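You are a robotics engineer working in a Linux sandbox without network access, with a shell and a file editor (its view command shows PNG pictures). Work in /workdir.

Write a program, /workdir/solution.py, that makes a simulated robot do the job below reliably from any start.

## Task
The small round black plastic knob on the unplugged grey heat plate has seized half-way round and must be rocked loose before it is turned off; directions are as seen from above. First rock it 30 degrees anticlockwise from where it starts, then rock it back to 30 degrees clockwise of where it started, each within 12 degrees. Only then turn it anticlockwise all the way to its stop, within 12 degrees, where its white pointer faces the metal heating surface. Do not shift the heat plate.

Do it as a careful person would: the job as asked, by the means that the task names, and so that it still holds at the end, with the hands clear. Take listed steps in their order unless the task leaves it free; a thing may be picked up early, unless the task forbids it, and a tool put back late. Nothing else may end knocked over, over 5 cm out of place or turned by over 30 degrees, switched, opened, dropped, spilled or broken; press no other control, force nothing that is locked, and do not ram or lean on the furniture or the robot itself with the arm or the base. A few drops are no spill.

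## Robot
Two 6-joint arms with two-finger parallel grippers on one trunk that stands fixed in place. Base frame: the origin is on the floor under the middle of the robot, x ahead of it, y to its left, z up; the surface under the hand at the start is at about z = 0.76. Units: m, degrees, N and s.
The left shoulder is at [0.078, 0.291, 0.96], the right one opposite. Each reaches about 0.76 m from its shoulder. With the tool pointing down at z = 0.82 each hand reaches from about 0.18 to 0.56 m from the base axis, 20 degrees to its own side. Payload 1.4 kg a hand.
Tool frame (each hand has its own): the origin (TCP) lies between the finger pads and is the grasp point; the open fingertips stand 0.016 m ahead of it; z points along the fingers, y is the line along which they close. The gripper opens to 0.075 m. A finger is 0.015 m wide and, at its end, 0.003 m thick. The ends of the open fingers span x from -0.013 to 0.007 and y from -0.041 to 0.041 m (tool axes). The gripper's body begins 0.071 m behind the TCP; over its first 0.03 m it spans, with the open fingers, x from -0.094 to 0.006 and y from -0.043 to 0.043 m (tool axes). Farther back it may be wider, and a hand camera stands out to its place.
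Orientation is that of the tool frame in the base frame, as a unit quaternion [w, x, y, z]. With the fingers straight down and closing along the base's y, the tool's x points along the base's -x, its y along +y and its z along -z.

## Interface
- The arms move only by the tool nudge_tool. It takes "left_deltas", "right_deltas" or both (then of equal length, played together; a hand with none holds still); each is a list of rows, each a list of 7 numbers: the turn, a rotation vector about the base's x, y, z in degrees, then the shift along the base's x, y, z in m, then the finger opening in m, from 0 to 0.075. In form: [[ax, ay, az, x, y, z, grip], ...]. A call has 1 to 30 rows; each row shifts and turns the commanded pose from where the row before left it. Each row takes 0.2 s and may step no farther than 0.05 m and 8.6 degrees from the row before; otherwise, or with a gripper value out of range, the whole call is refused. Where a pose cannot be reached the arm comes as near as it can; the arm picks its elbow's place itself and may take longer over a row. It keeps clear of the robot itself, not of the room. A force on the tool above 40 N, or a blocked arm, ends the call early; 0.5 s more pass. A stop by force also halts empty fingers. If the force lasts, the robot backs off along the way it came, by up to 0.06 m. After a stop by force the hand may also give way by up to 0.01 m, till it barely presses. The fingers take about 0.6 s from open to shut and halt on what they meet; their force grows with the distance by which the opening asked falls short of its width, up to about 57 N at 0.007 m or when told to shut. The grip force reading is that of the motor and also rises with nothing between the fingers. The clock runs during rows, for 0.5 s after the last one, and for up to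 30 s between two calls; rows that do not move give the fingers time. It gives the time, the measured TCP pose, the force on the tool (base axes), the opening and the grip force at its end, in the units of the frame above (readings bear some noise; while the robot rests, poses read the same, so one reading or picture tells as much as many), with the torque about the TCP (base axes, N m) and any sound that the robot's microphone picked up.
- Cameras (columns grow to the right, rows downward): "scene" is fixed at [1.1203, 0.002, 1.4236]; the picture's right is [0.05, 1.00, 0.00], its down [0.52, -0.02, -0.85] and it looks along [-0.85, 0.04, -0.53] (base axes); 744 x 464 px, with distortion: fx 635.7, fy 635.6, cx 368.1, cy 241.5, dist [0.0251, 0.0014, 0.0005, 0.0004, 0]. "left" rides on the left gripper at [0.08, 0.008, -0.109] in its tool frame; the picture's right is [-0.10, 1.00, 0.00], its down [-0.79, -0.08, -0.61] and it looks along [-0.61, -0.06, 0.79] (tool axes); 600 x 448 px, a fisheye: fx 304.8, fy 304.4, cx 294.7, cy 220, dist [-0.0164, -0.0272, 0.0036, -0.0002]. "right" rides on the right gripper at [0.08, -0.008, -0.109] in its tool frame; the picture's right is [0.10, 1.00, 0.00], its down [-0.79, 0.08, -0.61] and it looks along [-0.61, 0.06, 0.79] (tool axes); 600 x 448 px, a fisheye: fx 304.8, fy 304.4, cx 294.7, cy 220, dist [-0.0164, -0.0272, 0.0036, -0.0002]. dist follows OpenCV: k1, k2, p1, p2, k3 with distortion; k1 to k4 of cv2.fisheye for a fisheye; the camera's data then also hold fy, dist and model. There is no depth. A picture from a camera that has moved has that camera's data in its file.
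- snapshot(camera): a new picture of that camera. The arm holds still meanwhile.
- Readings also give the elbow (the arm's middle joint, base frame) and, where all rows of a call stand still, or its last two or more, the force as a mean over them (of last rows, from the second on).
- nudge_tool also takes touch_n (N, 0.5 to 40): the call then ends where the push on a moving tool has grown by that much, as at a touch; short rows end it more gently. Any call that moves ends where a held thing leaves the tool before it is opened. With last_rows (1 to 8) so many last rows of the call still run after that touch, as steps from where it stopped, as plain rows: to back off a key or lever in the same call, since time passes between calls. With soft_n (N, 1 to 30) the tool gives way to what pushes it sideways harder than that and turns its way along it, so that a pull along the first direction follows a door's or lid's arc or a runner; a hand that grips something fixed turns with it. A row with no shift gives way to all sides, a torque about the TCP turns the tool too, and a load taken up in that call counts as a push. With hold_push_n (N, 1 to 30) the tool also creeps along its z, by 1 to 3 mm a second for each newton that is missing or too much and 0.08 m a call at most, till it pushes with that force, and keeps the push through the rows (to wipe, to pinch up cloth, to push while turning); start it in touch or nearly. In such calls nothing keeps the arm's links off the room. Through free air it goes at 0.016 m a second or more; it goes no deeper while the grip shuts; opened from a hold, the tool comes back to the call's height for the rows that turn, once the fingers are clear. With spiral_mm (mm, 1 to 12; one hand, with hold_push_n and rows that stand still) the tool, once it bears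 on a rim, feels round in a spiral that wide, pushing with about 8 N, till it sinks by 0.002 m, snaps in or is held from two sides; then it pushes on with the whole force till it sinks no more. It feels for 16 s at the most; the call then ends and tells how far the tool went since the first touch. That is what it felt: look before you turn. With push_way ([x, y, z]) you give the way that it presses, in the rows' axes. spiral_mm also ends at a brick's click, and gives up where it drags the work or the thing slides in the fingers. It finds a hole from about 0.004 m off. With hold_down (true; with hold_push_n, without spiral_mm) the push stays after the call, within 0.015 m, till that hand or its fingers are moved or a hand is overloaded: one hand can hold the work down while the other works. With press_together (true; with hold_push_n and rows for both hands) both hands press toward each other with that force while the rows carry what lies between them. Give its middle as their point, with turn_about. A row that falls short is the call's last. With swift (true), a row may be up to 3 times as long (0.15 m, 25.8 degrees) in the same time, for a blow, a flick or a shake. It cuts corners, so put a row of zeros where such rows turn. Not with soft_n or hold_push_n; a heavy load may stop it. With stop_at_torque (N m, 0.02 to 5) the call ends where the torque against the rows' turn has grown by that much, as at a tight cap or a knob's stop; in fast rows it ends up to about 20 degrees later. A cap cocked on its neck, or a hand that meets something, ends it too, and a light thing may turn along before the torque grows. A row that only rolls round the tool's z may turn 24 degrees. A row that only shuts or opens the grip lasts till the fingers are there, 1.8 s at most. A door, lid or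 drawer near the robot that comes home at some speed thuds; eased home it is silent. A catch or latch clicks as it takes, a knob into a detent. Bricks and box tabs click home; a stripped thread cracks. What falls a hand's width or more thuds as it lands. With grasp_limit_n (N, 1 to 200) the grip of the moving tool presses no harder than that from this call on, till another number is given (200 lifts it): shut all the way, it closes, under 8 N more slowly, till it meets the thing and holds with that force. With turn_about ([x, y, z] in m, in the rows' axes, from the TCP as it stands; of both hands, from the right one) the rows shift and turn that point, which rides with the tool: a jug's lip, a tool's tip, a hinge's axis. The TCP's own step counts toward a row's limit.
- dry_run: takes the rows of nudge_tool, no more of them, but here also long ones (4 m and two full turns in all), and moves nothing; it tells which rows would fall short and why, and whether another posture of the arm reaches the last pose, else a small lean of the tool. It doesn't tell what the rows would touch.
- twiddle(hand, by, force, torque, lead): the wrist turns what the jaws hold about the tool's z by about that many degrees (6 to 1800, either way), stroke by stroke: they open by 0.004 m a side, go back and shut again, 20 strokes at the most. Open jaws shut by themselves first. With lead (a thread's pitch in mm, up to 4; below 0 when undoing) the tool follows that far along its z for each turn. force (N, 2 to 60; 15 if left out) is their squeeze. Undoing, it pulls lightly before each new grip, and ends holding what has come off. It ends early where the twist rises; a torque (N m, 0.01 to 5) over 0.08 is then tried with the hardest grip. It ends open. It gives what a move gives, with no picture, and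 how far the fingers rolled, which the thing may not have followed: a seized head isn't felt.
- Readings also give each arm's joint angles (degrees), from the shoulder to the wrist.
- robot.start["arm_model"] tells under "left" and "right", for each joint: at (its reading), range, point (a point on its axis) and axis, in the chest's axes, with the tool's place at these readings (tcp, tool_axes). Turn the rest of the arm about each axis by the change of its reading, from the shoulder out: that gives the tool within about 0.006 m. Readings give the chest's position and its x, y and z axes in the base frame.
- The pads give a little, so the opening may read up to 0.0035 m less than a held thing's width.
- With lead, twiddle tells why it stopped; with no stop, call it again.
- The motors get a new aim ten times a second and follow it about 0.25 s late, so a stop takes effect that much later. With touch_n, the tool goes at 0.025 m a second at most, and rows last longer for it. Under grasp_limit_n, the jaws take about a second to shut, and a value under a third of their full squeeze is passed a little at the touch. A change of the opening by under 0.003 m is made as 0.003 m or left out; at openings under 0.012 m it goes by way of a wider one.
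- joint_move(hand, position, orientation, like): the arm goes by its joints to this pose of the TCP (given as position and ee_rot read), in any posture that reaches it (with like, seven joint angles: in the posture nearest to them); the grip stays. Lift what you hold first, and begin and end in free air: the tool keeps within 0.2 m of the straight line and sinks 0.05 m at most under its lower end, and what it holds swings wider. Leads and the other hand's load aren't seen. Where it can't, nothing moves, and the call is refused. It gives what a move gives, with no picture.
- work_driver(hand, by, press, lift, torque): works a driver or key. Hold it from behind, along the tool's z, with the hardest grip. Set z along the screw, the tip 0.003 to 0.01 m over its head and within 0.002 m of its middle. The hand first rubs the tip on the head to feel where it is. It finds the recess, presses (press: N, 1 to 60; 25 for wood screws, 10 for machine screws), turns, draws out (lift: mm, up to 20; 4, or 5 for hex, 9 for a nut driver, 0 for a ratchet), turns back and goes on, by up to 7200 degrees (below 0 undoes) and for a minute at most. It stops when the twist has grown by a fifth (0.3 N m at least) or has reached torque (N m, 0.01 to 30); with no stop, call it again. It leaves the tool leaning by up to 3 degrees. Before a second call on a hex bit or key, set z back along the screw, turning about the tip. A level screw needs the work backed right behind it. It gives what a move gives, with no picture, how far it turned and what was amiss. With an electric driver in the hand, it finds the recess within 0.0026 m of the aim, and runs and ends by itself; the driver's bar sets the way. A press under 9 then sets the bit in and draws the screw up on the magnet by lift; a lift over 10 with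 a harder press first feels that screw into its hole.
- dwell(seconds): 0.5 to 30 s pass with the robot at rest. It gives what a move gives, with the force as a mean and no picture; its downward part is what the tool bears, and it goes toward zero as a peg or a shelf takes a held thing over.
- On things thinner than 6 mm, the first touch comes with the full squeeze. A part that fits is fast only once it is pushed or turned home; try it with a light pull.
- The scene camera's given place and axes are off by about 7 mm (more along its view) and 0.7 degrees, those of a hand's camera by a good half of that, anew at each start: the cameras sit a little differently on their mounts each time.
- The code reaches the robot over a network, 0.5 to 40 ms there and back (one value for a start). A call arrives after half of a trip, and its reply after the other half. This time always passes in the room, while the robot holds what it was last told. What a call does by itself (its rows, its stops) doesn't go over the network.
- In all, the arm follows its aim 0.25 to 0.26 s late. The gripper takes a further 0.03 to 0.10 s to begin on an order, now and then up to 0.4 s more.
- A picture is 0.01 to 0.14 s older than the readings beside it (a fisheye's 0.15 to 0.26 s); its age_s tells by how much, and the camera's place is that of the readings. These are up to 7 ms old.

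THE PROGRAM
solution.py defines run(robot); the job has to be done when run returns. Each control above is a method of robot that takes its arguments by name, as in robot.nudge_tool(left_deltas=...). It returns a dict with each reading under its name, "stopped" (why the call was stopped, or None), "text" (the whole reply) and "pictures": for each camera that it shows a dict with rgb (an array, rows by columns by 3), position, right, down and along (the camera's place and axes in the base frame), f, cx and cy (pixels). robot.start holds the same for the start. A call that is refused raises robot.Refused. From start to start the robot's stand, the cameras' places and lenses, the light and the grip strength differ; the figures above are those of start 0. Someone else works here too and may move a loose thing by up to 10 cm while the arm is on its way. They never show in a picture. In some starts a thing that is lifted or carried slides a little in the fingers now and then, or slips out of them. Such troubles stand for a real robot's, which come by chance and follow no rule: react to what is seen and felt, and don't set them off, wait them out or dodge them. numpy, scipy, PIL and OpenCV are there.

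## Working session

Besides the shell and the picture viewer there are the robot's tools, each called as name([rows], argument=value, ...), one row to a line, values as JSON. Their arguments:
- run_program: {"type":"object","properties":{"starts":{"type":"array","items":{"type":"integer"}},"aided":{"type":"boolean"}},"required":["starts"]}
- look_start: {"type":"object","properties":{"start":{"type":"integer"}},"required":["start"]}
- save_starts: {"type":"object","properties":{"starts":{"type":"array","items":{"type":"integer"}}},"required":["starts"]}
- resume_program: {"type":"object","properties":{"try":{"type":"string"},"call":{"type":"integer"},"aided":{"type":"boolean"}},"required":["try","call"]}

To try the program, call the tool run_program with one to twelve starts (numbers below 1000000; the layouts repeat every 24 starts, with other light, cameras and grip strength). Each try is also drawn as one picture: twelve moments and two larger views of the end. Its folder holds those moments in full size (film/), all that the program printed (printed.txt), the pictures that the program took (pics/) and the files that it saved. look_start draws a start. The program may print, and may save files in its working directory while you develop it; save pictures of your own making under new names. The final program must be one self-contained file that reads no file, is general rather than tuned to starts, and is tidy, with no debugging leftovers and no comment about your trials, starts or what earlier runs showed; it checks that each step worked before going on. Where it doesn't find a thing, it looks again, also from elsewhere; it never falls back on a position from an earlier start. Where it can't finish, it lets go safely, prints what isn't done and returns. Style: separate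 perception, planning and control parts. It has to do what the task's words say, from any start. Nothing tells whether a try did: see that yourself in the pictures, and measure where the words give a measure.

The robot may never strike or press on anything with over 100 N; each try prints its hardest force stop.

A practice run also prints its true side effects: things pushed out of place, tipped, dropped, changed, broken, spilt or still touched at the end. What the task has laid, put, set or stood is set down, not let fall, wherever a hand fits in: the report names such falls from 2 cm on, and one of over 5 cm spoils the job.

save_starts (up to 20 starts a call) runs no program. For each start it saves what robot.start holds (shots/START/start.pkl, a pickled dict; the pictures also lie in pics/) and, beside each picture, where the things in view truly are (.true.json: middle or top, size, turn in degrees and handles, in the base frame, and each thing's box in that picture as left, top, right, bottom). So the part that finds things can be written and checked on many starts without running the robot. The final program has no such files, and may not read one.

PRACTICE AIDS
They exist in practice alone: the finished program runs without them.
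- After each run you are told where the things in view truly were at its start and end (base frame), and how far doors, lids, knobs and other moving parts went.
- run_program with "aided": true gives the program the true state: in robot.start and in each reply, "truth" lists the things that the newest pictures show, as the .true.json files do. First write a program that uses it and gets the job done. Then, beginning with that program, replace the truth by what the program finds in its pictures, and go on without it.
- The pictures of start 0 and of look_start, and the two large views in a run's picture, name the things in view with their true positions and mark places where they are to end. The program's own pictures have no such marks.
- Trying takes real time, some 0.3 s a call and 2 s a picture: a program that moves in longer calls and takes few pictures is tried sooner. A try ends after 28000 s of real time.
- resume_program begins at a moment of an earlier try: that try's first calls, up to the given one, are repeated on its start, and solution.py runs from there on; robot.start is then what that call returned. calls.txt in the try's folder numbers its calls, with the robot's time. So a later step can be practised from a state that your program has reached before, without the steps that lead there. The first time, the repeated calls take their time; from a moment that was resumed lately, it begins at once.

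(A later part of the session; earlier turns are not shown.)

```bash
cd /workdir/runs/003_start0; ls . pics | head -80 | tr '\n' ' '; grep -v '^snap' printed.txt | awk '/^go/{h=$2} (/^go/ || (index($0,h)==1 && !/elbow|torque|finger|contact/))' | cut -c1-220
```

```text
.: calls.txt film film.png log.pkl pics printed.txt solution.py  pics: 000_left.json 000_left.png 000_right.json 000_right.png 000_scene.json 000_scene.png 003_left.json 003_left.png 006_left.json 006_left.png 008_left.json 008_left.png 010_left.json 010_left.png 013_left.json 013_left.png 016_left.json 016_left.png 018_left.json 018_left.png 020_left.json 020_left.png 023_left.json 023_left.png 025_left.json 025_left.png 026_scene.json 026_scene.png 031_right.json 031_right.png 033_right.json 033_right.png 036_right.json 036_right.png 038_right.json 038_right.png 040_right.json 040_right.png 043_right.json 043_right.png 045_right.json 045_right.png 047_right.json 047_right.png 050_right.json 050_right.png 052_right.json 052_right.png 053_scene.json 053_scene.png go right [ 0.27 -0.2   1.  ] 0 0.075 -> clock: 2.6
right_position: [0.2698, -0.1981, 0.9962]
right_ee_rot: [-0.005, 0.001, 1.0, -0.001]
right_mean force: [0.54, 0.67, -1.52]
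right_grip_width: 0.0751
right_joint angles: [21.8, 0.9, 0.0, 100.1, 79.6, 89.9, 21.9]
right joints allow a turn about the tool's z of: [100.0, -150.0]
go left [0.405 0.045 0.952] 0 0.075 -> clock: 4.9
left_position: [0.4006, 0.0508, 0.9566]
left_ee_rot: [0.003, 0.003, 1.0, -0.001]
left_grip_width: 0.0751
left_joint angles: [33.0, 46.2, 0.0, 45.1, 88.3, 90.2, 32.7]
left hand out of reach, approached as far as the arm can: row 9 (row 9: joint 4 at its end (1 is at the shoulder); short by 0.008 m and 0.0 degrees)
left joints allow a turn about the tool's z of: [10.0, -80.0]
go left [0.405 0.045 0.902] -30 0.075 -> clock: 7.1
left_position: [0.4049, 0.0452, 0.9019]
left_ee_rot: [0.002, 0.251, 0.968, 0.0]
left_mean force: [2.33, -1.04, 1.78]
left_grip_width: 0.0751
left_joint angles: [35.8, 49.1, 0.0, 52.6, 78.1, 90.1, 6.7]
left joints allow a turn about the tool's z of: [130.0, -110.0]
go left [0.405 0.045 0.872] -30 0.075 -> clock: 8.7
left_position: [0.4061, 0.0443, 0.8745]
left_ee_rot: [0.002, 0.261, 0.965, -0.002]
left_mean force: [-1.49, 1.21, 1.04]
left_grip_width: 0.0751
left_joint angles: [35.8, 49.6, 0.0, 57.9, 72.3, 89.8, 5.6]
left joints allow a turn about the tool's z of: [120.0, -110.0]
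go left [0.405 0.045 0.872] 30 0.075 -> clock: 12.0
left_position: [0.4013, 0.0443, 0.8619]
left_ee_rot: [-0.011, -0.25, 0.968, 0.007]
left_mean force: [5.87, -4.13, -0.06]
left_grip_width: 0.0751
left_joint angles: [31.5, 44.4, 0.0, 70.2, 66.8, 89.7, 60.5]
left joints allow a turn about the tool's z of: [180.0, -50.0]
go left [0.405 0.045 0.852] 60 0.075 -> clock: 14.4
left_position: [0.4044, 0.0445, 0.8528]
left_ee_rot: [0.001, -0.499, 0.866, -0.002]
left_mean force: [3.6, -2.72, -0.72]
left_grip_width: 0.0751
left_joint angles: [30.7, 38.3, 0.0, 82.5, 58.8, 90.0, 90.6]
left joints allow a turn about the tool's z of: [220.0, -20.0]
go left [0.405 0.045 0.852] -60 0.075 -> clock: 19.6
left_position: [0.4077, 0.0458, 0.8587]
left_ee_rot: [0.0, 0.49, 0.872, -0.006]
left_mean force: [-2.78, 2.22, 0.22]
left_grip_width: 0.0751
left_joint angles: [38.0, 49.6, 0.0, 61.4, 68.9, 89.4, -20.7]
left joints allow a turn about the tool's z of: [100.0, -140.0]
go left [0.405 0.045 0.852] -30 0.05 -> clock: 21.8
left_position: [0.4053, 0.0415, 0.8553]
left_ee_rot: [0.004, 0.268, 0.963, -0.005]
left_mean force: [-0.61, 0.09, 1.14]
left_grip_width: 0.05
left_joint angles: [36.2, 50.1, 0.0, 61.3, 68.0, 89.6, 5.1]
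left joints allow a turn about the tool's z of: [120.0, -110.0]
go left [0.405 0.045 0.852] -30 0.025 -> clock: 23.3
left_position: [0.4037, 0.045, 0.8502]
left_ee_rot: [0.0, 0.26, 0.966, -0.001]
left_mean force: [1.85, -2.03, 1.26]
left_grip_width: 0.0252
left_joint angles: [35.9, 50.1, 0.0, 62.6, 67.3, 89.9, 5.9]
left joints allow a turn about the tool's z of: [130.0, -110.0]
go left [0.405 0.045 0.852] -30 0 -> clock: 24.9
left_position: [0.4039, 0.0464, 0.8515]
left_ee_rot: [-0.002, 0.258, 0.966, 0.0]
left_mean force: [-5.39, 3.38, -0.73]
left_grip_width: 0.0
left_joint angles: [35.8, 50.1, 0.0, 62.3, 67.8, 90.0, 5.9]
left joints allow a turn about the tool's z of: [130.0, -110.0]
go left [0.405 0.045 0.842] -30 0.075 -> clock: 26.5
left_position: [0.4066, 0.0452, 0.8452]
left_ee_rot: [-0.002, 0.257, 0.966, 0.001]
left_mean force: [-4.21, 2.48, 0.99]
left_grip_width: 0.0748
left_joint angles: [35.8, 51.2, 0.0, 61.7, 67.3, 90.1, 6.0]
left joints allow a turn about the tool's z of: [130.0, -110.0]
go left [0.405 0.045 0.962] 0 0.075 -> clock: 28.3
left_position: [0.4013, 0.0465, 0.9404]
left_ee_rot: [-0.005, 0.022, 1.0, 0.006]
left_grip_width: 0.0748
left_joint angles: [33.6, 48.5, 0.0, 44.8, 87.5, 90.3, 31.2]
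left hand out of reach, approached as far as the arm can: row 6 (row 6: joint 4 at its end (1 is at the shoulder); short by 0.011 m and 2.0 degrees)
left joints allow a turn about the tool's z of: [10.0, -80.0]
go left [0.27 0.2  1.  ] 0 0.075 -> clock: 31.6
left_position: [0.2765, 0.1988, 1.004]
left_ee_rot: [0.008, -0.002, 1.0, -0.002]
left_mean force: [2.93, -2.67, 2.01]
left_grip_width: 0.0748
left_joint angles: [21.3, 0.9, 0.0, 98.1, 80.1, 90.2, 21.5]
left joints allow a turn about the tool's z of: [150.0, -100.0]
go right [0.405 0.045 0.952] 0 0.075 -> clock: 34.6
right_position: [0.3677, -0.0223, 0.9686]
right_ee_rot: [0.005, -0.002, 1.0, 0.005]
right_grip_width: 0.0751
right_joint angles: [38.2, 42.6, 0.0, 48.6, 88.1, 89.8, 38.1]
right hand out of reach, approached as far as the arm can: row 12 (row 12: joint 4 at its end (1 is at the shoulder); short by 0.019 m and 0.0 degrees)
right joints allow a turn about the tool's z of: [80.0, 0.0]
go right [0.405 0.045 0.902] -30 0.075 -> clock: 36.4
right_position: [0.3989, 0.0323, 0.9134]
right_ee_rot: [0.002, 0.216, 0.976, 0.005]
right_grip_width: 0.0751
right_joint angles: [39.6, 57.5, 0.0, 34.4, 87.5, 89.8, 64.6]
right hand out of reach, approached as far as the arm can: row 6 (row 6: joint 4 at its end (1 is at the shoulder); short by 0.018 m and 5.0 degrees)
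right joints allow a turn about the tool's z of: [50.0, 0.0]
go right [0.405 0.045 0.872] -30 0.075 -> clock: 38.1
right_position: [0.4057, 0.0455, 0.8733]
right_ee_rot: [0.002, 0.261, 0.965, 0.002]
right_mean force: [2.41, 1.36, 1.19]
right_grip_width: 0.0751
right_joint angles: [40.1, 60.3, 0.0, 38.3, 81.1, 90.0, 70.3]
right joints allow a turn about the tool's z of: [40.0, -10.0]
go right [0.405 0.045 0.872] 30 0.075 -> clock: 39.7
right_position: [0.4036, 0.0446, 0.871]
right_ee_rot: [0.004, 0.078, 0.997, 0.002]
right_grip_width: 0.0751
right_joint angles: [41.2, 68.4, 0.0, 22.9, 88.2, 90.2, 50.0]
right hand out of reach, approached as far as the arm can: row 5 (row 5: joint 4 at its end (1 is at the shoulder); short by 0.003 m and 6.0 degrees)
right joints allow a turn about the tool's z of: [60.0, 0.0]
go right [0.405 0.045 0.852] 60 0.075 -> clock: 40.7
right_position: [0.4031, 0.0429, 0.8685]
right_ee_rot: [0.007, 0.003, 1.0, 0.005]
right_grip_width: 0.0751
right_joint angles: [41.6, 69.3, 0.0, 21.7, 88.1, 90.2, 41.9]
right hand out of reach, approached as far as the arm can: row 2 (row 2: joint 4 at its end (1 is at the shoulder); short by 0.002 m and 3.0 degrees)
right joints allow a turn about the tool's z of: [70.0, 0.0]
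go right [0.405 0.045 0.852] -60 0.075 -> clock: 43.9
right_position: [0.4011, 0.043, 0.8411]
right_ee_rot: [-0.006, 0.494, 0.869, -0.011]
right_mean force: [6.65, 5.78, -0.2]
right_grip_width: 0.0751
right_joint angles: [39.9, 53.1, 0.0, 59.2, 69.1, 89.8, 99.1]
right joints allow a turn about the tool's z of: [10.0, -60.0]
go right [0.405 0.045 0.852] -30 0.05 -> clock: 46.0
right_position: [0.407, 0.0461, 0.863]
right_ee_rot: [0.002, 0.262, 0.965, 0.011]
right_mean force: [-7.92, -6.36, -1.11]
right_grip_width: 0.05
right_joint angles: [39.9, 59.1, 0.0, 43.0, 76.8, 89.5, 70.3]
right joints allow a turn about the tool's z of: [40.0, -20.0]
go right [0.405 0.045 0.852] -30 0.025 -> clock: 47.6
right_position: [0.4045, 0.0453, 0.8526]
right_ee_rot: [-0.003, 0.258, 0.966, 0.001]
right_mean force: [-4.51, -4.25, 0.01]
right_grip_width: 0.0252
right_joint angles: [40.1, 60.2, 0.0, 43.2, 76.7, 89.7, 70.1]
right joints allow a turn about the tool's z of: [40.0, -20.0]
go right [0.405 0.045 0.852] -30 0 -> clock: 49.2
right_position: [0.4055, 0.0454, 0.8498]
right_ee_rot: [-0.002, 0.259, 0.966, -0.001]
right_mean force: [0.83, 0.75, 0.37]
right_grip_width: 0.0
right_joint angles: [40.1, 60.9, 0.0, 42.6, 76.8, 89.8, 70.1]
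right joints allow a turn about the tool's z of: [40.0, -20.0]
go right [0.405 0.045 0.842] -30 0.075 -> clock: 50.8
right_position: [0.4044, 0.0442, 0.8389]
right_ee_rot: [-0.002, 0.259, 0.966, -0.005]
right_mean force: [3.09, 2.5, 0.73]
right_grip_width: 0.0751
right_joint angles: [40.1, 60.8, 0.0, 45.1, 74.7, 90.1, 70.2]
right joints allow a turn about the tool's z of: [40.0, -30.0]
go right [0.405 0.045 0.962] 0 0.075 -> clock: 52.0
right_position: [0.4051, 0.0443, 0.8883]
right_ee_rot: [0.006, 0.168, 0.986, 0.006]
right_grip_width: 0.0751
right_joint angles: [40.5, 63.9, 0.0, 27.7, 87.4, 90.1, 59.9]
right hand out of reach, approached as far as the arm can: row 3 (row 3: joint 4 at its end (1 is at the shoulder); short by 0.008 m and 2.0 degrees)
right joints allow a turn about the tool's z of: [50.0, 0.0]
go right [ 0.27 -0.2   1.  ] 0 0.075 -> clock: 56.3
right_position: [0.2733, -0.1982, 0.9948]
right_ee_rot: [0.0, -0.004, 1.0, -0.004]
right_mean force: [2.81, 1.79, 1.37]
right_grip_width: 0.0751
right_joint angles: [21.9, 1.1, 0.0, 100.1, 78.9, 90.5, 21.5]
right joints allow a turn about the tool's z of: [100.0, -150.0]
```

View /workdir/runs/003_start0/film.png

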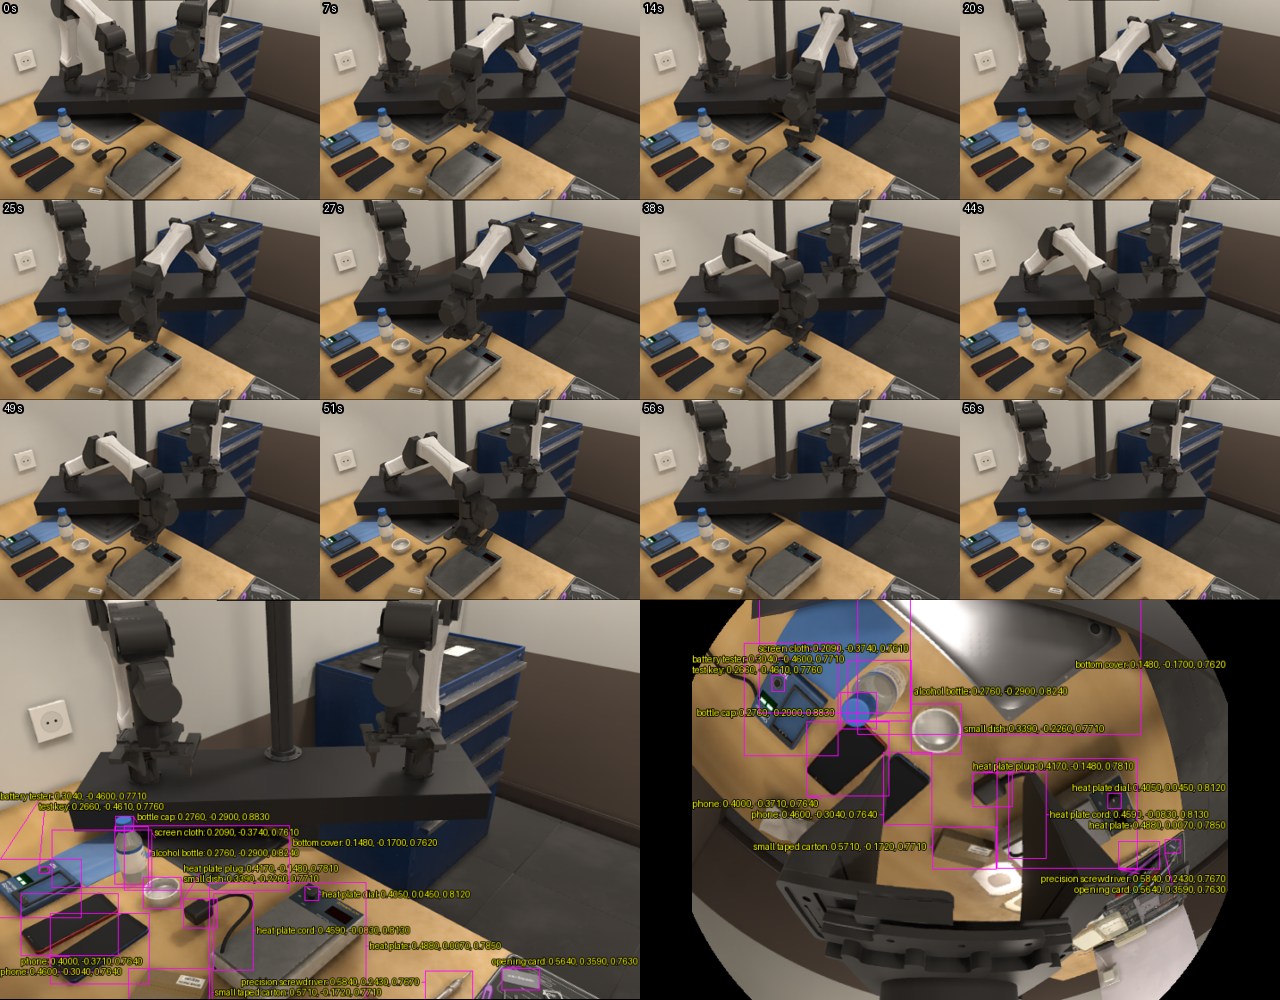

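```bash
cd /workdir; python -c "
import cv2,numpy as np
ims=[cv2.imread(f'runs/003_start0/pics/{n}.png') for n in ['006_left','010_left','016_left','020_left','023_left','052_right']]
cv2.imwrite('v/a.png',np.vstack([np.hstack(ims[i:i+2]) for i in (0,2,4)]))
"; cat runs/003_start0/calls.txt | cut -c1-150 | head
```

```text
1 2.6 s nudge_tool
2 4.9 s nudge_tool
3 4.9 s snapshot
4 7.1 s nudge_tool
5 7.1 s snapshot
6 8.7 s nudge_tool
7 8.7 s snapshot
8 12.0 s nudge_tool
9 12.1 s snapshot
10 14.4 s nudge_tool
```

View /workdir/v/a.png

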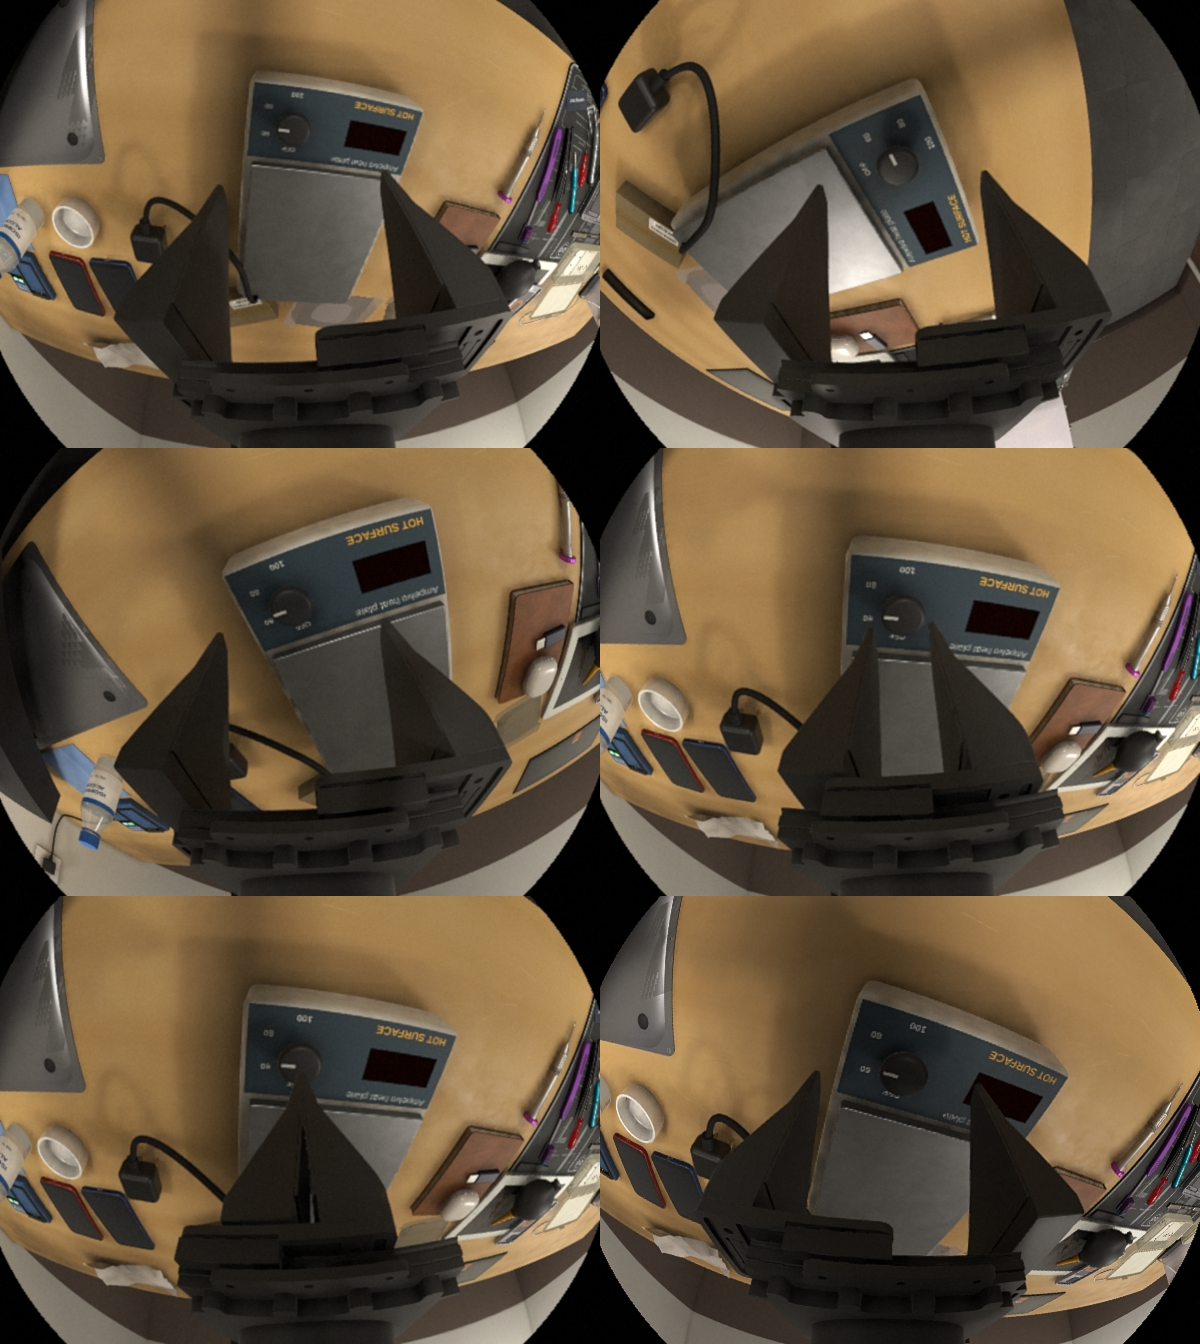

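```bash
cd /workdir; cat > cam.py <<'E'
import numpy as np, cv2
from scipy.spatial.transform import Rotation as R
def proj_cam(pic,P):
    x,y,z=P[...,0],P[...,1],P[...,2]
    d=pic['dist']
    if pic['model']=='fisheye':
        r=np.hypot(x,y)+1e-12;t=np.arctan2(r,z);t2=t*t
        s=t*(1+t2*(d[0]+t2*(d[1]+t2*(d[2]+t2*d[3]))))/r
        a,b=x*s,y*s
    else:
        x=x/z;y=y/z;r2=x*x+y*y;s=1+r2*(d[0]+r2*(d[1]+r2*d[4]))
        a=x*s+2*d[2]*x*y+d[3]*(r2+2*x*x);b=y*s+d[2]*(r2+2*y*y)+2*d[3]*x*y
    return np.stack([pic['cx']+pic['f']*a,pic['cy']+pic['fy']*b],-1)
def T(Rm,t):
    M=np.eye(4);M[:3,:3]=Rm;M[:3,3]=t;return M
def campose(pic):
    return T(R.from_matrix(np.stack([pic['right'],pic['down'],pic['along']],1)).as_matrix(),pic['position'])
def ap(M,P): return P@M[:3,:3].T+M[:3,3]
def rect(pic,Tcp,z=0,x=(-.04,.06),y=(-.045,.11),res=.00025):
    X,Y=np.meshgrid(np.arange(x[0],x[1],res),np.arange(y[0],y[1],res),indexing='ij')
    uv=proj_cam(pic,ap(Tcp,np.stack([X,Y,X*0+z],-1))).astype(np.float32)
    return cv2.remap(pic['rgb'],uv[...,0],uv[...,1],cv2.INTER_CUBIC)
def toolpose(r,h):
    q=r[h+'_ee_rot'];return T(R.from_quat([*q[1:],q[0]]).as_matrix(),r[h+'_position'])
E
python -c "
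from cam import *
import pickle
L=pickle.load(open('runs/003_start0/log.pkl','rb'))
print(L[0].keys())
Tp=T(R.from_euler('z',-45,degrees=True).as_matrix(),[.405,.045,.802])
ims=[]
for i in [1,2,3,4,5,6,9,13,14,16,17,20]:
    pic=list(L[i]['pictures'].values())[0]
    im=rect(pic,np.linalg.inv(campose(pic))@Tp,res=.0004,x=(-.06,.06),y=(-.06,.12))[...,::-1].copy()
    cv2.putText(im,str(i),(5,25),0,1,(0,255,0),2);ims.append(im)
print(im.shape)
cv2.imwrite('v/a.png',np.vstack([np.hstack(ims[i:i+3]) for i in (0,3,6,9)]))
"
```

```text
dict_keys(['stopped', 'text', 'taken', 'truth', 'pictures'])
(300, 450, 3)
```

View /workdir/v/a.png

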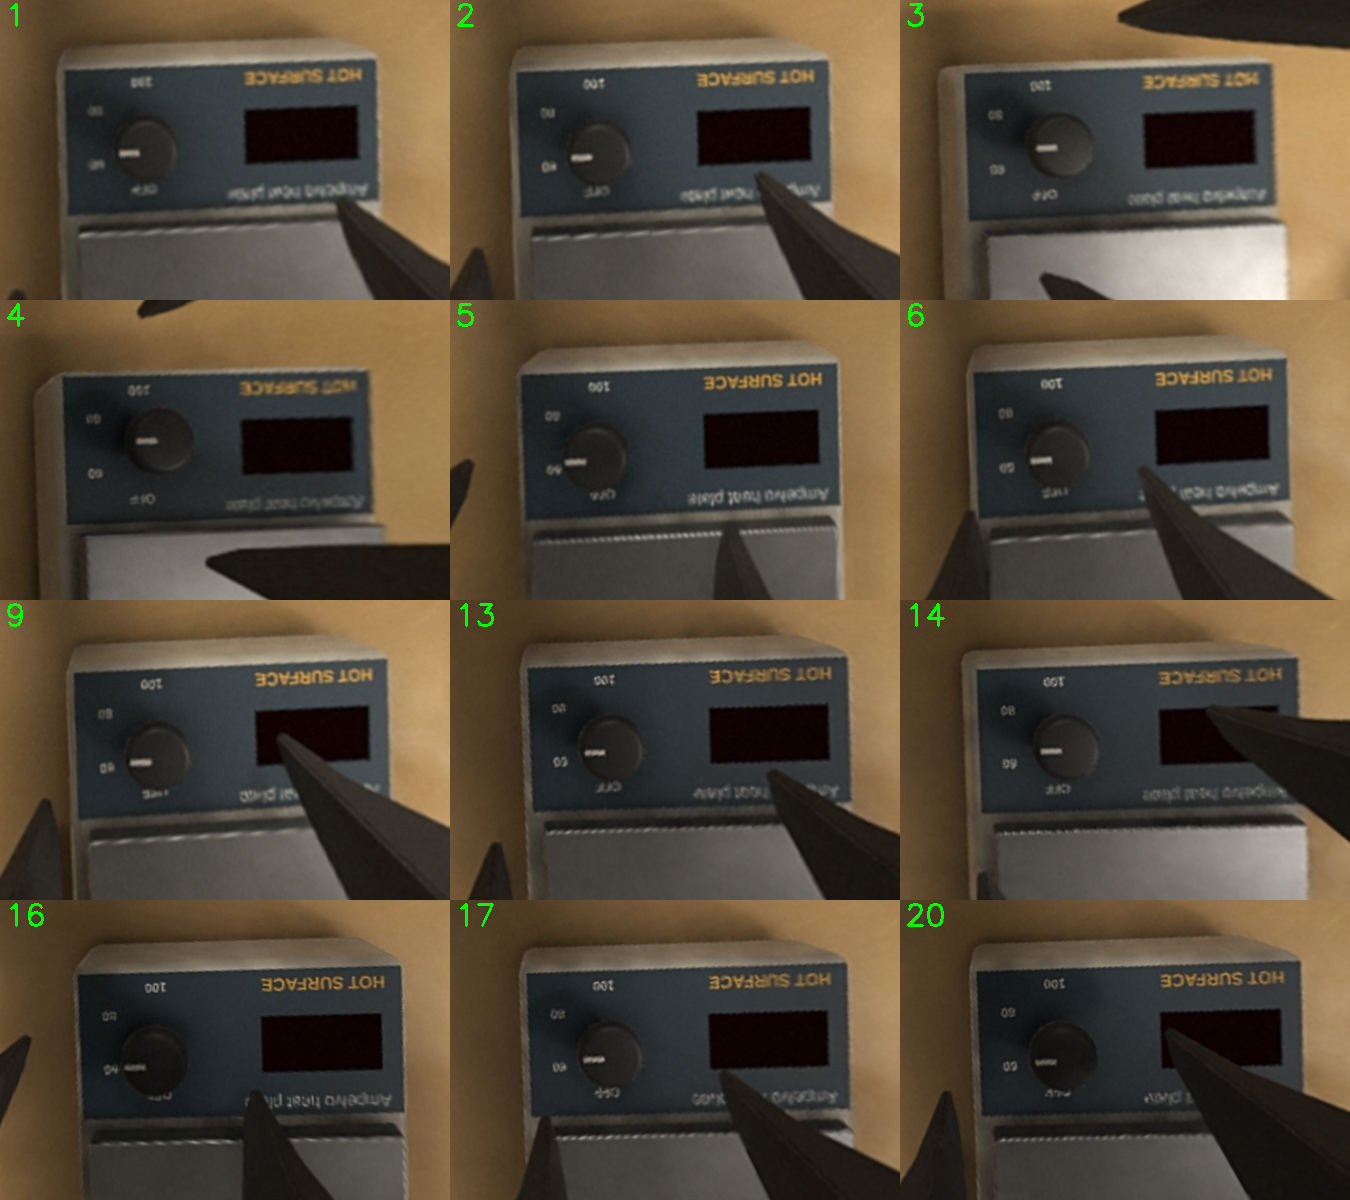

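```bash
cd /workdir; cat > ba.py <<'E'
from cam import *
import pickle,json
from scipy.optimize import least_squares
from scipy.ndimage import map_coordinates, gaussian_filter1d
def rect_edges(x0,x1,y0,y1,z,n=(14,28)):
    P=[];N=[];D=[]
    for x,s in((x0,-1),(x1,1)):
        for f in np.linspace(.06,.94,n[1]): P.append([x,y0+f*(y1-y0),z]);N.append([s,0,0]);D.append([0,1,0])
    for y,s in((y0,-1),(y1,1)):
        for f in np.linspace(.1,.9,n[0]): P.append([x0+f*(x1-x0),y,z]);N.append([0,s,0]);D.append([1,0,0])
    return np.array(P,float),np.array(N,float),np.array(D,float)
def model(m):
    a=rect_edges(*m[:4],0);b=rect_edges(*m[4:9],n=(8,16))
    return [np.vstack(z) for z in zip(a,b)]
def upd(Tcp,v): return Tcp@T(R.from_rotvec(v[:3]).as_matrix(),v[3:])
def measure(pic,Tcp,m,reach):
    P,N,D=model(m)
    g=pic['rgb'].astype(np.float32)[...,1:].mean(2)
    u=proj_cam(pic,ap(Tcp,P));t=proj_cam(pic,ap(Tcp,P+D*1e-4))-u;o=proj_cam(pic,ap(Tcp,P+N*1e-4))-u
    n=np.stack([t[:,1],-t[:,0]],1);n/=np.linalg.norm(n,axis=1)[:,None];n*=np.sign((n*o).sum(1))[:,None]
    s=np.arange(-reach-2,reach+2.01,.25)
    q=u[:,None]+n[:,None]*s[None,:,None]
    v=map_coordinates(g,[q[...,1],q[...,0]],order=1,cval=np.nan)
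    d=gaussian_filter1d(v,2.5,axis=1,order=1)*4
    ok=np.isfinite(d).all(1);d=np.nan_to_num(d)
    i=np.argmax(d[:,8:-8],1)+8;r=np.arange(len(i))
    a,b,c=d[r,i-1],d[r,i],d[r,i+1]
    ok&=(b>=a)&(b>=c)&(b>4)
    off=s[i]+.25*.5*(a-c)/(a-2*b+c-1e-9)
    return u+n*np.where(ok,off,0)[:,None],n,ok
def res(pic,Tcp,m,ms):
    q,n,ok=ms
    return ((proj_cam(pic,ap(Tcp,model(m)[0]))-q)*n).sum(1)[ok]
def coarse(pic,Tcp,m):
    best=(-1,)
    r=.001
    tm=np.ones((70,136),np.float32)*np.log(120)
    def box(x0,x1,y0,y1,v): tm[int((x0+.035)/r+.5):int((x1+.035)/r+.5),int((y0+.036)/r+.5):int((y1+.036)/r+.5)]=np.log(v)
    box(*m[:4],60);box(*m[4:8],20)
    for yaw in range(-8,9,2):
      for dz in(-.008,0,.008):
        T2=upd(Tcp,np.array([0,0,np.radians(yaw),0,0,dz]))
        im=np.log(rect(pic,T2,x=(-.065,.065),y=(-.066,.13),res=r)[...,1].astype(np.float32)+15)
        s=cv2.matchTemplate(im,tm,cv2.TM_CCOEFF_NORMED);_,mx,_,l=cv2.minMaxLoc(s)
        if mx>best[0]:best=(mx,upd(T2,np.array([0,0,0,l[1]*r-.03,l[0]*r-.03,0])))
    return best
def fit(pic,Tcp,m,reaches=(5,3,2,1.5),prior=0):
    for reach in reaches:
        ms=measure(pic,Tcp,m,reach)
        s=least_squares(lambda v:np.r_[res(pic,upd(Tcp,v),m,ms),v[:2]*prior],np.zeros(6),loss='cauchy',f_scale=reach/4,x_scale=[1,1,1,.1,.1,.1])
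        Tcp=upd(Tcp,s.x)
    return Tcp,ms
if __name__=='__main__':
    m=np.array([-.029,.029,-.030,.094,-.011,.011,.041,.086,0])
    L=pickle.load(open('runs/003_start0/log.pkl','rb'))
    Tp=T(R.from_euler('z',-45,degrees=True).as_matrix(),[.405,.045,.802])
    V=[]
    for i in [1,2,3,4,5,6,7,8,9,12,13,14,15,16,17,18,19,20]:
        pic=list(L[i]['pictures'].values())[0]
        sc,Tcp=coarse(pic,np.linalg.inv(campose(pic))@Tp,m)
        Tcp,ms=fit(pic,Tcp,m);V.append([pic,Tcp,ms])
    for it in range(3):
        free=[1,4,5,6,7,8]
        def mm(x):
            a=m.copy();a[free]+=x[:6];return a
        f=lambda x:np.concatenate([res(p,upd(Tc,x[6+6*i:12+6*i]),mm(x),ms) for i,(p,Tc,ms) in enumerate(V)])
        s=least_squares(f,np.zeros(6+6*len(V)),loss='cauchy',f_scale=.4,x_scale='jac',max_nfev=15)
        m=mm(s.x);print((m*1000).round(2),np.median(abs(s.fun)),len(s.fun))
        for i,v in enumerate(V): v[1],v[2]=fit(v[0],upd(v[1],s.x[6+6*i:12+6*i]),m,(3,2,1.5))
    pickle.dump((m,V),open('ba.pkl','wb'))
    for p,Tc,ms in V:
        W=campose(p)@Tc;print(W[:3,3].round(4),R.from_matrix(W[:3,:3]).as_euler('xyz',degrees=True).round(1),ms[2].sum(),np.median(abs(res(p,Tc,m,ms))).round(2))
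    ims=[rect(p,Tc,res=.000125,x=(-.04,.05),y=(-.04,.105)) for p,Tc,_ in V]
    cv2.imwrite('v/a.png',np.median(ims,0)[...,::-1]*1.5)
    out=[]
    for s in range(40):
        pic=pickle.load(open(f'shots/{s}/start.pkl','rb'))['pictures']['scene']
        k=[t for t in json.load(open(f'shots/{s}/pics/000_scene.true.json'))['things'] if t['name']=='heat plate dial'][0]
        Tp[:3,3]=k['pivot']
        sc,Tcp=coarse(pic,np.linalg.inv(campose(pic))@Tp,m)
        Tcp,ms=fit(pic,Tcp,m,(3,2,1.5),prior=100)
        E=np.linalg.inv(Tp)@campose(pic)@Tcp
        out.append([*E[:3,3]*1000,np.linalg.norm(Tcp[:3,3])/np.linalg.norm(pic['position']-Tp[:3,3])])
    print(np.median(out,0),np.std(out,0))
E
time python ba.py
```

```text
Traceback (most recent call last):
  File "/workdir/ba.py", line 60, in <module>
    sc,Tcp=coarse(pic,np.linalg.inv(campose(pic))@Tp,m)
           ~~~~~~^^^^^^^^^^^^^^^^^^^^^^^^^^^^^^^^^^^^^^
  File "/workdir/ba.py", line 44, in coarse
    s=cv2.matchTemplate(im,tm,cv2.TM_CCOEFF_NORMED);_,mx,_,l=cv2.minMaxLoc(s)
cv2.error: OpenCV(4.12.0) /io/opencv/modules/imgproc/src/templmatch.cpp:1168: error: (-215:Assertion failed) (depth == CV_8U || depth == CV_32F) && type == _templ.type() && _img.dims() <= 2 in function 'matchTemplate'


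real	0m0.609s
user	0m0.526s
sys	0m0.147s
```

View /workdir/v/a.png

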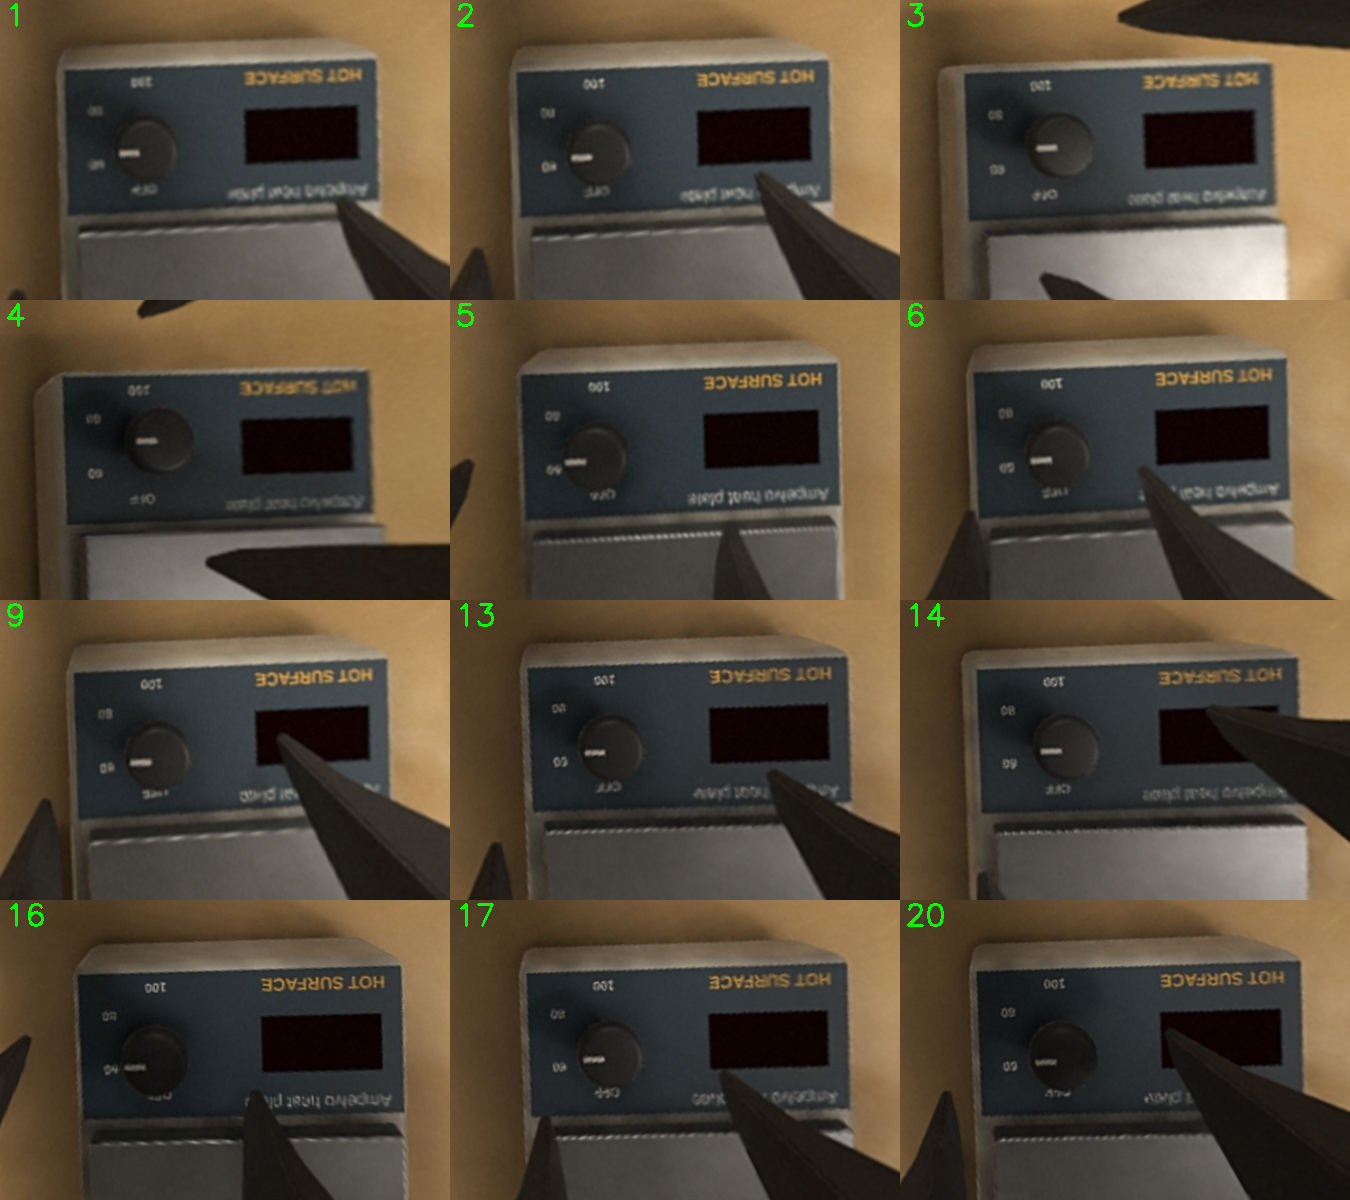

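```bash
cd /workdir; sed -i 's/tm=np.ones((70,136),np.float32)\*np.log(120)/tm=np.full((70,136),np.log(120),np.float32)/' ba.py; time python ba.py
```

```text
[-29.    27.97 -30.    94.   -10.85  10.8   40.24  85.93   0.24] 0.09861672100548152 2257
[-29.    27.96 -30.    94.   -10.85  10.8   40.25  85.94   0.23] 0.09684956065271011 2259
[-29.    27.96 -30.    94.   -10.85  10.8   40.25  85.94   0.23] 0.09661747500153585 2259
[0.399  0.0466 0.8068] [ -2.9   1.1 -43.6] 130 0.11
[0.4    0.0469 0.8066] [ -2.7   1.1 -43.6] 128 0.11
[0.3993 0.0432 0.8075] [ -2.7   0.5 -43.1] 132 0.09
[0.4009 0.0405 0.8068] [ -2.6  -0.1 -43.1] 132 0.12
[0.4032 0.0483 0.8063] [ -2.3   1.1 -43.5] 132 0.07
[0.402  0.0492 0.8068] [ -2.6   1.1 -43.2] 128 0.09
[0.402  0.0493 0.8068] [ -2.6   1.  -43.2] 127 0.13
[0.402  0.0495 0.8067] [ -2.4   0.9 -43.1] 128 0.1
[0.402  0.0492 0.807 ] [ -2.6   0.9 -43.2] 119 0.11
[0.4018 0.051  0.8056] [  1.    1.1 -42.7] 132 0.09
[0.402  0.0505 0.8056] [  1.2   1.  -42.7] 126 0.1
[0.4021 0.0493 0.8057] [  1.2   0.8 -42.7] 114 0.06
[0.4024 0.0497 0.8063] [  1.1   1.1 -42.8] 107 0.07
[0.4043 0.05   0.8069] [  1.1   1.2 -43. ] 129 0.1
[0.4032 0.0489 0.8057] [  0.9   0.9 -43. ] 126 0.1
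[0.4023 0.0497 0.8058] [  1.    0.9 -42.7] 125 0.1
[0.4026 0.0495 0.806 ] [  1.1   0.9 -42.8] 128 0.11
[0.4024 0.0496 0.8064] [  1.1   1.  -42.8] 116 0.1
[ 2.72843654 -1.30671406 -2.89890476  1.00762702] [5.78913835 9.26190093 6.27754025 0.01146345][ WARN:0@11.905] global loadsave.cpp:1063 imwrite_ Unsupported depth image for selected encoder is fallbacked to CV_8U.

real	0m16.324s
user	0m17.526s
sys	0m0.495s
```

View /workdir/v/a.png

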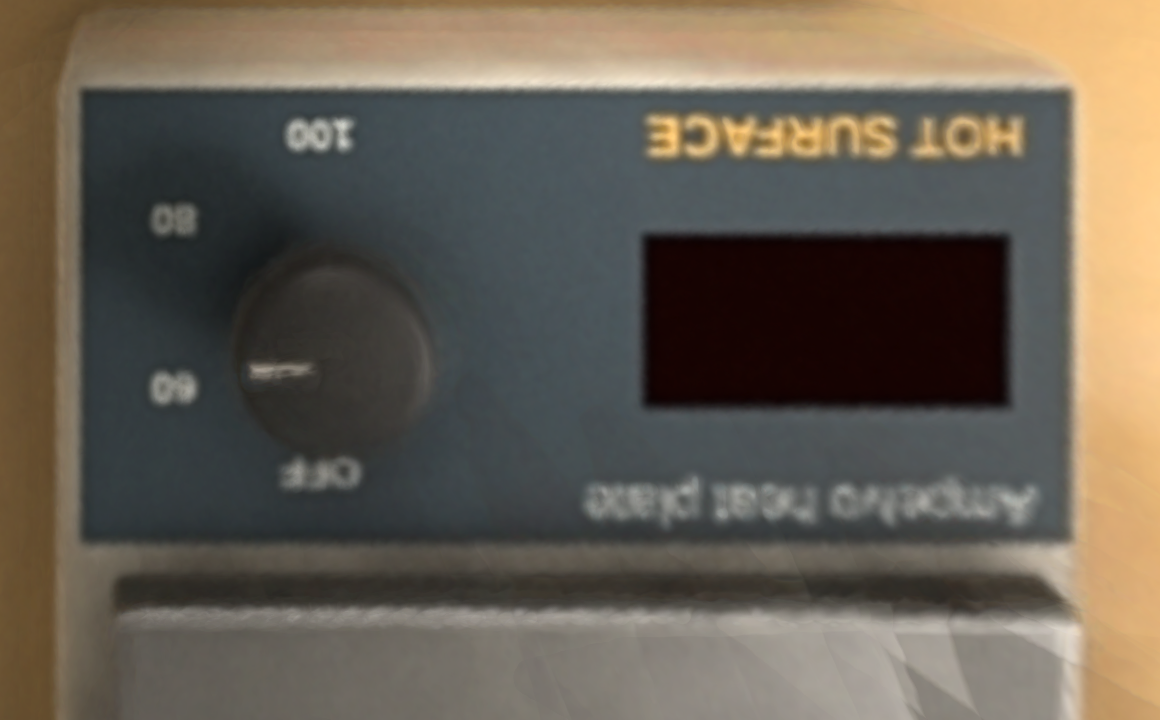

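```bash
cd /workdir; python -c "
from cam import *
import pickle
m,V=pickle.load(open('ba.pkl','rb'))
rows=[]
for z in (.016,.018,.020):
    ims=[]
    for i in (1,2,3,4,8,14):
        im=np.clip(rect(V[i][0],V[i][1],z=z,x=(-.02,.02),y=(-.02,.02),res=.00016)[...,::-1]*2.,0,255).astype(np.uint8).copy()
        cv2.circle(im,(125,125),int(.011/.00016),(0,255,0),1);cv2.circle(im,(125,125),1,(0,255,0),1)
        ims.append(im)
    rows.append(np.hstack(ims))
cv2.imwrite('v/b.png',np.vstack(rows))
"
```

```text
(no output)
```

View /workdir/v/b.png

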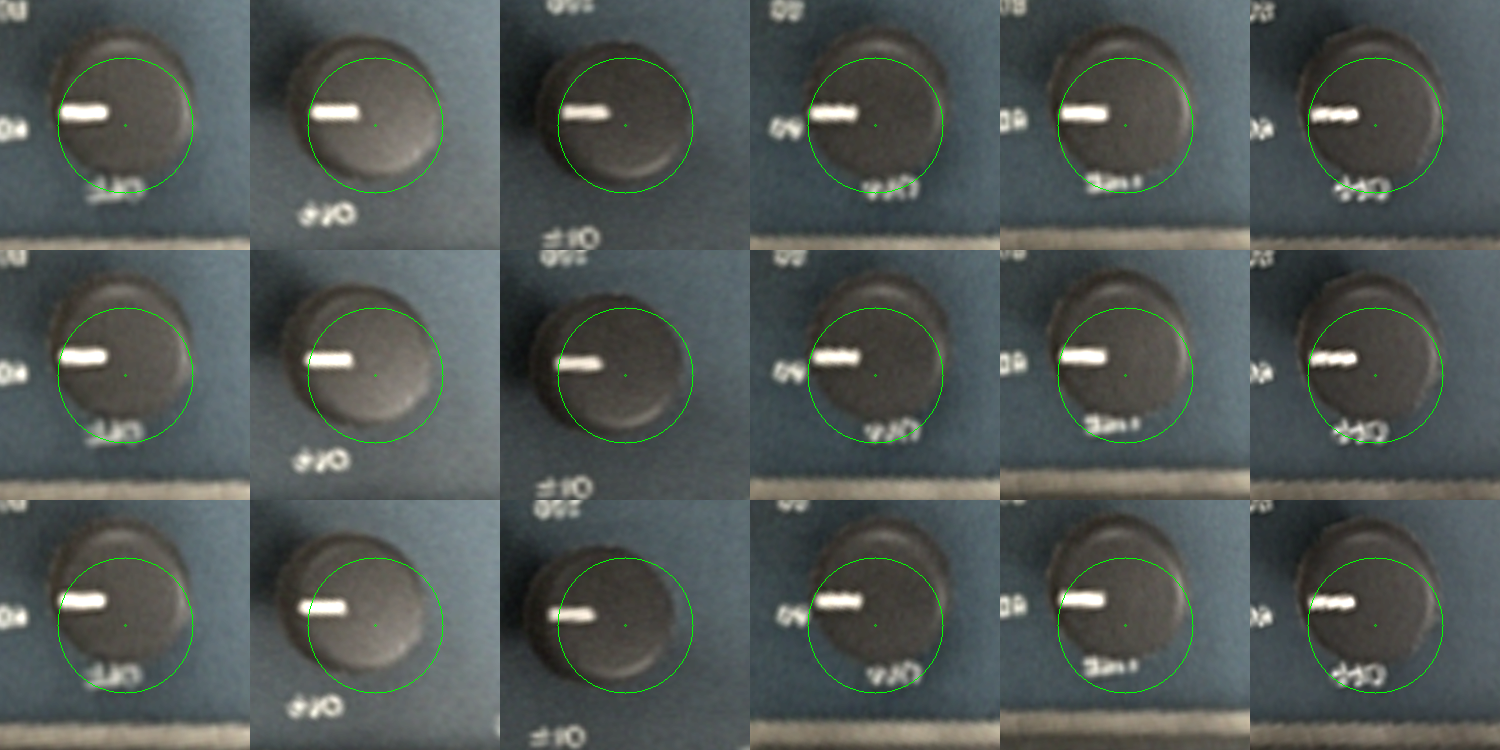

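```bash
cd /workdir; python -c "
from cam import *
import pickle
rows=[]
for h in ('left','right'):
  for ss in ((0,1),(2,3),(4,5)):
    ims=[]
    for s in ss:
        d=pickle.load(open(f'shots/{s}/start.pkl','rb'));pic=d['pictures'][h]
        M=np.linalg.inv(toolpose(d,h))@campose(pic)
        print(h,s,M[:3,3].round(4),R.from_matrix(M[:3,:3]).as_euler('xyz',degrees=True).round(2),pic['f'],pic['cx'],pic['cy'],pic['rgb'].shape)
        im=cv2.resize(np.clip(pic['rgb'][140:250,170:440,::-1]*1.5,0,255).astype(np.uint8),None,fx=2.8,fy=2.8,interpolation=cv2.INTER_CUBIC)
        for y in(-.0375,.0375):
            for x,z in((0,0),(0,.016),(-.013,.016),(.007,.016)):
                u=(proj_cam(pic,ap(np.linalg.inv(M),np.array([x,y,z])))-[170,140]+.5)*2.8
                cv2.circle(im,tuple(u.astype(int)),2,(0,255,0) if x==0 else (0,0,255),-1)
        ims.append(im)
    rows.append(np.hstack(ims))
cv2.imwrite('v/b.png',np.vstack(rows))
"
```

```text
left 0 [ 0.0805  0.0074 -0.1105] [-37.7   -0.12  95.61] 304.8 294.7 220.0 (448, 600, 3)
left 1 [ 0.0795  0.0084 -0.1106] [-3.771e+01 -3.000e-02  9.571e+01] 304.8 294.7 220.0 (448, 600, 3)
left 2 [ 0.081   0.0081 -0.1111] [-37.78   0.16  95.58] 304.8 294.7 220.0 (448, 600, 3)
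left 3 [ 0.0804  0.0083 -0.1106] [-3.774e+01 -1.000e-02  9.560e+01] 304.8 294.7 220.0 (448, 600, 3)
left 4 [ 0.0796  0.0071 -0.1106] [-3.763e+01  4.000e-02  9.564e+01] 304.8 294.7 220.0 (448, 600, 3)
left 5 [ 0.0803  0.0082 -0.1106] [-3.768e+01 -5.000e-02  9.561e+01] 304.8 294.7 220.0 (448, 600, 3)
right 0 [ 0.0794 -0.0074 -0.1098] [-3.773e+01  3.000e-02  8.452e+01] 304.8 294.7 220.0 (448, 600, 3)
right 1 [ 0.0805 -0.0085 -0.1097] [-3.766e+01  3.000e-02  8.450e+01] 304.8 294.7 220.0 (448, 600, 3)
right 2 [ 0.0793 -0.0083 -0.1097] [-3.784e+01  4.000e-02  8.448e+01] 304.8 294.7 220.0 (448, 600, 3)
right 3 [ 0.0797 -0.0083 -0.1098] [-3.770e+01  4.000e-02  8.449e+01] 304.8 294.7 220.0 (448, 600, 3)
right 4 [ 0.0809 -0.0072 -0.1097] [-3.765e+01  7.000e-02  8.453e+01] 304.8 294.7 220.0 (448, 600, 3)
right 5 [ 0.0796 -0.0083 -0.1098] [-3.775e+01 -4.000e-02  8.442e+01] 304.8 294.7 220.0 (448, 600, 3)
```

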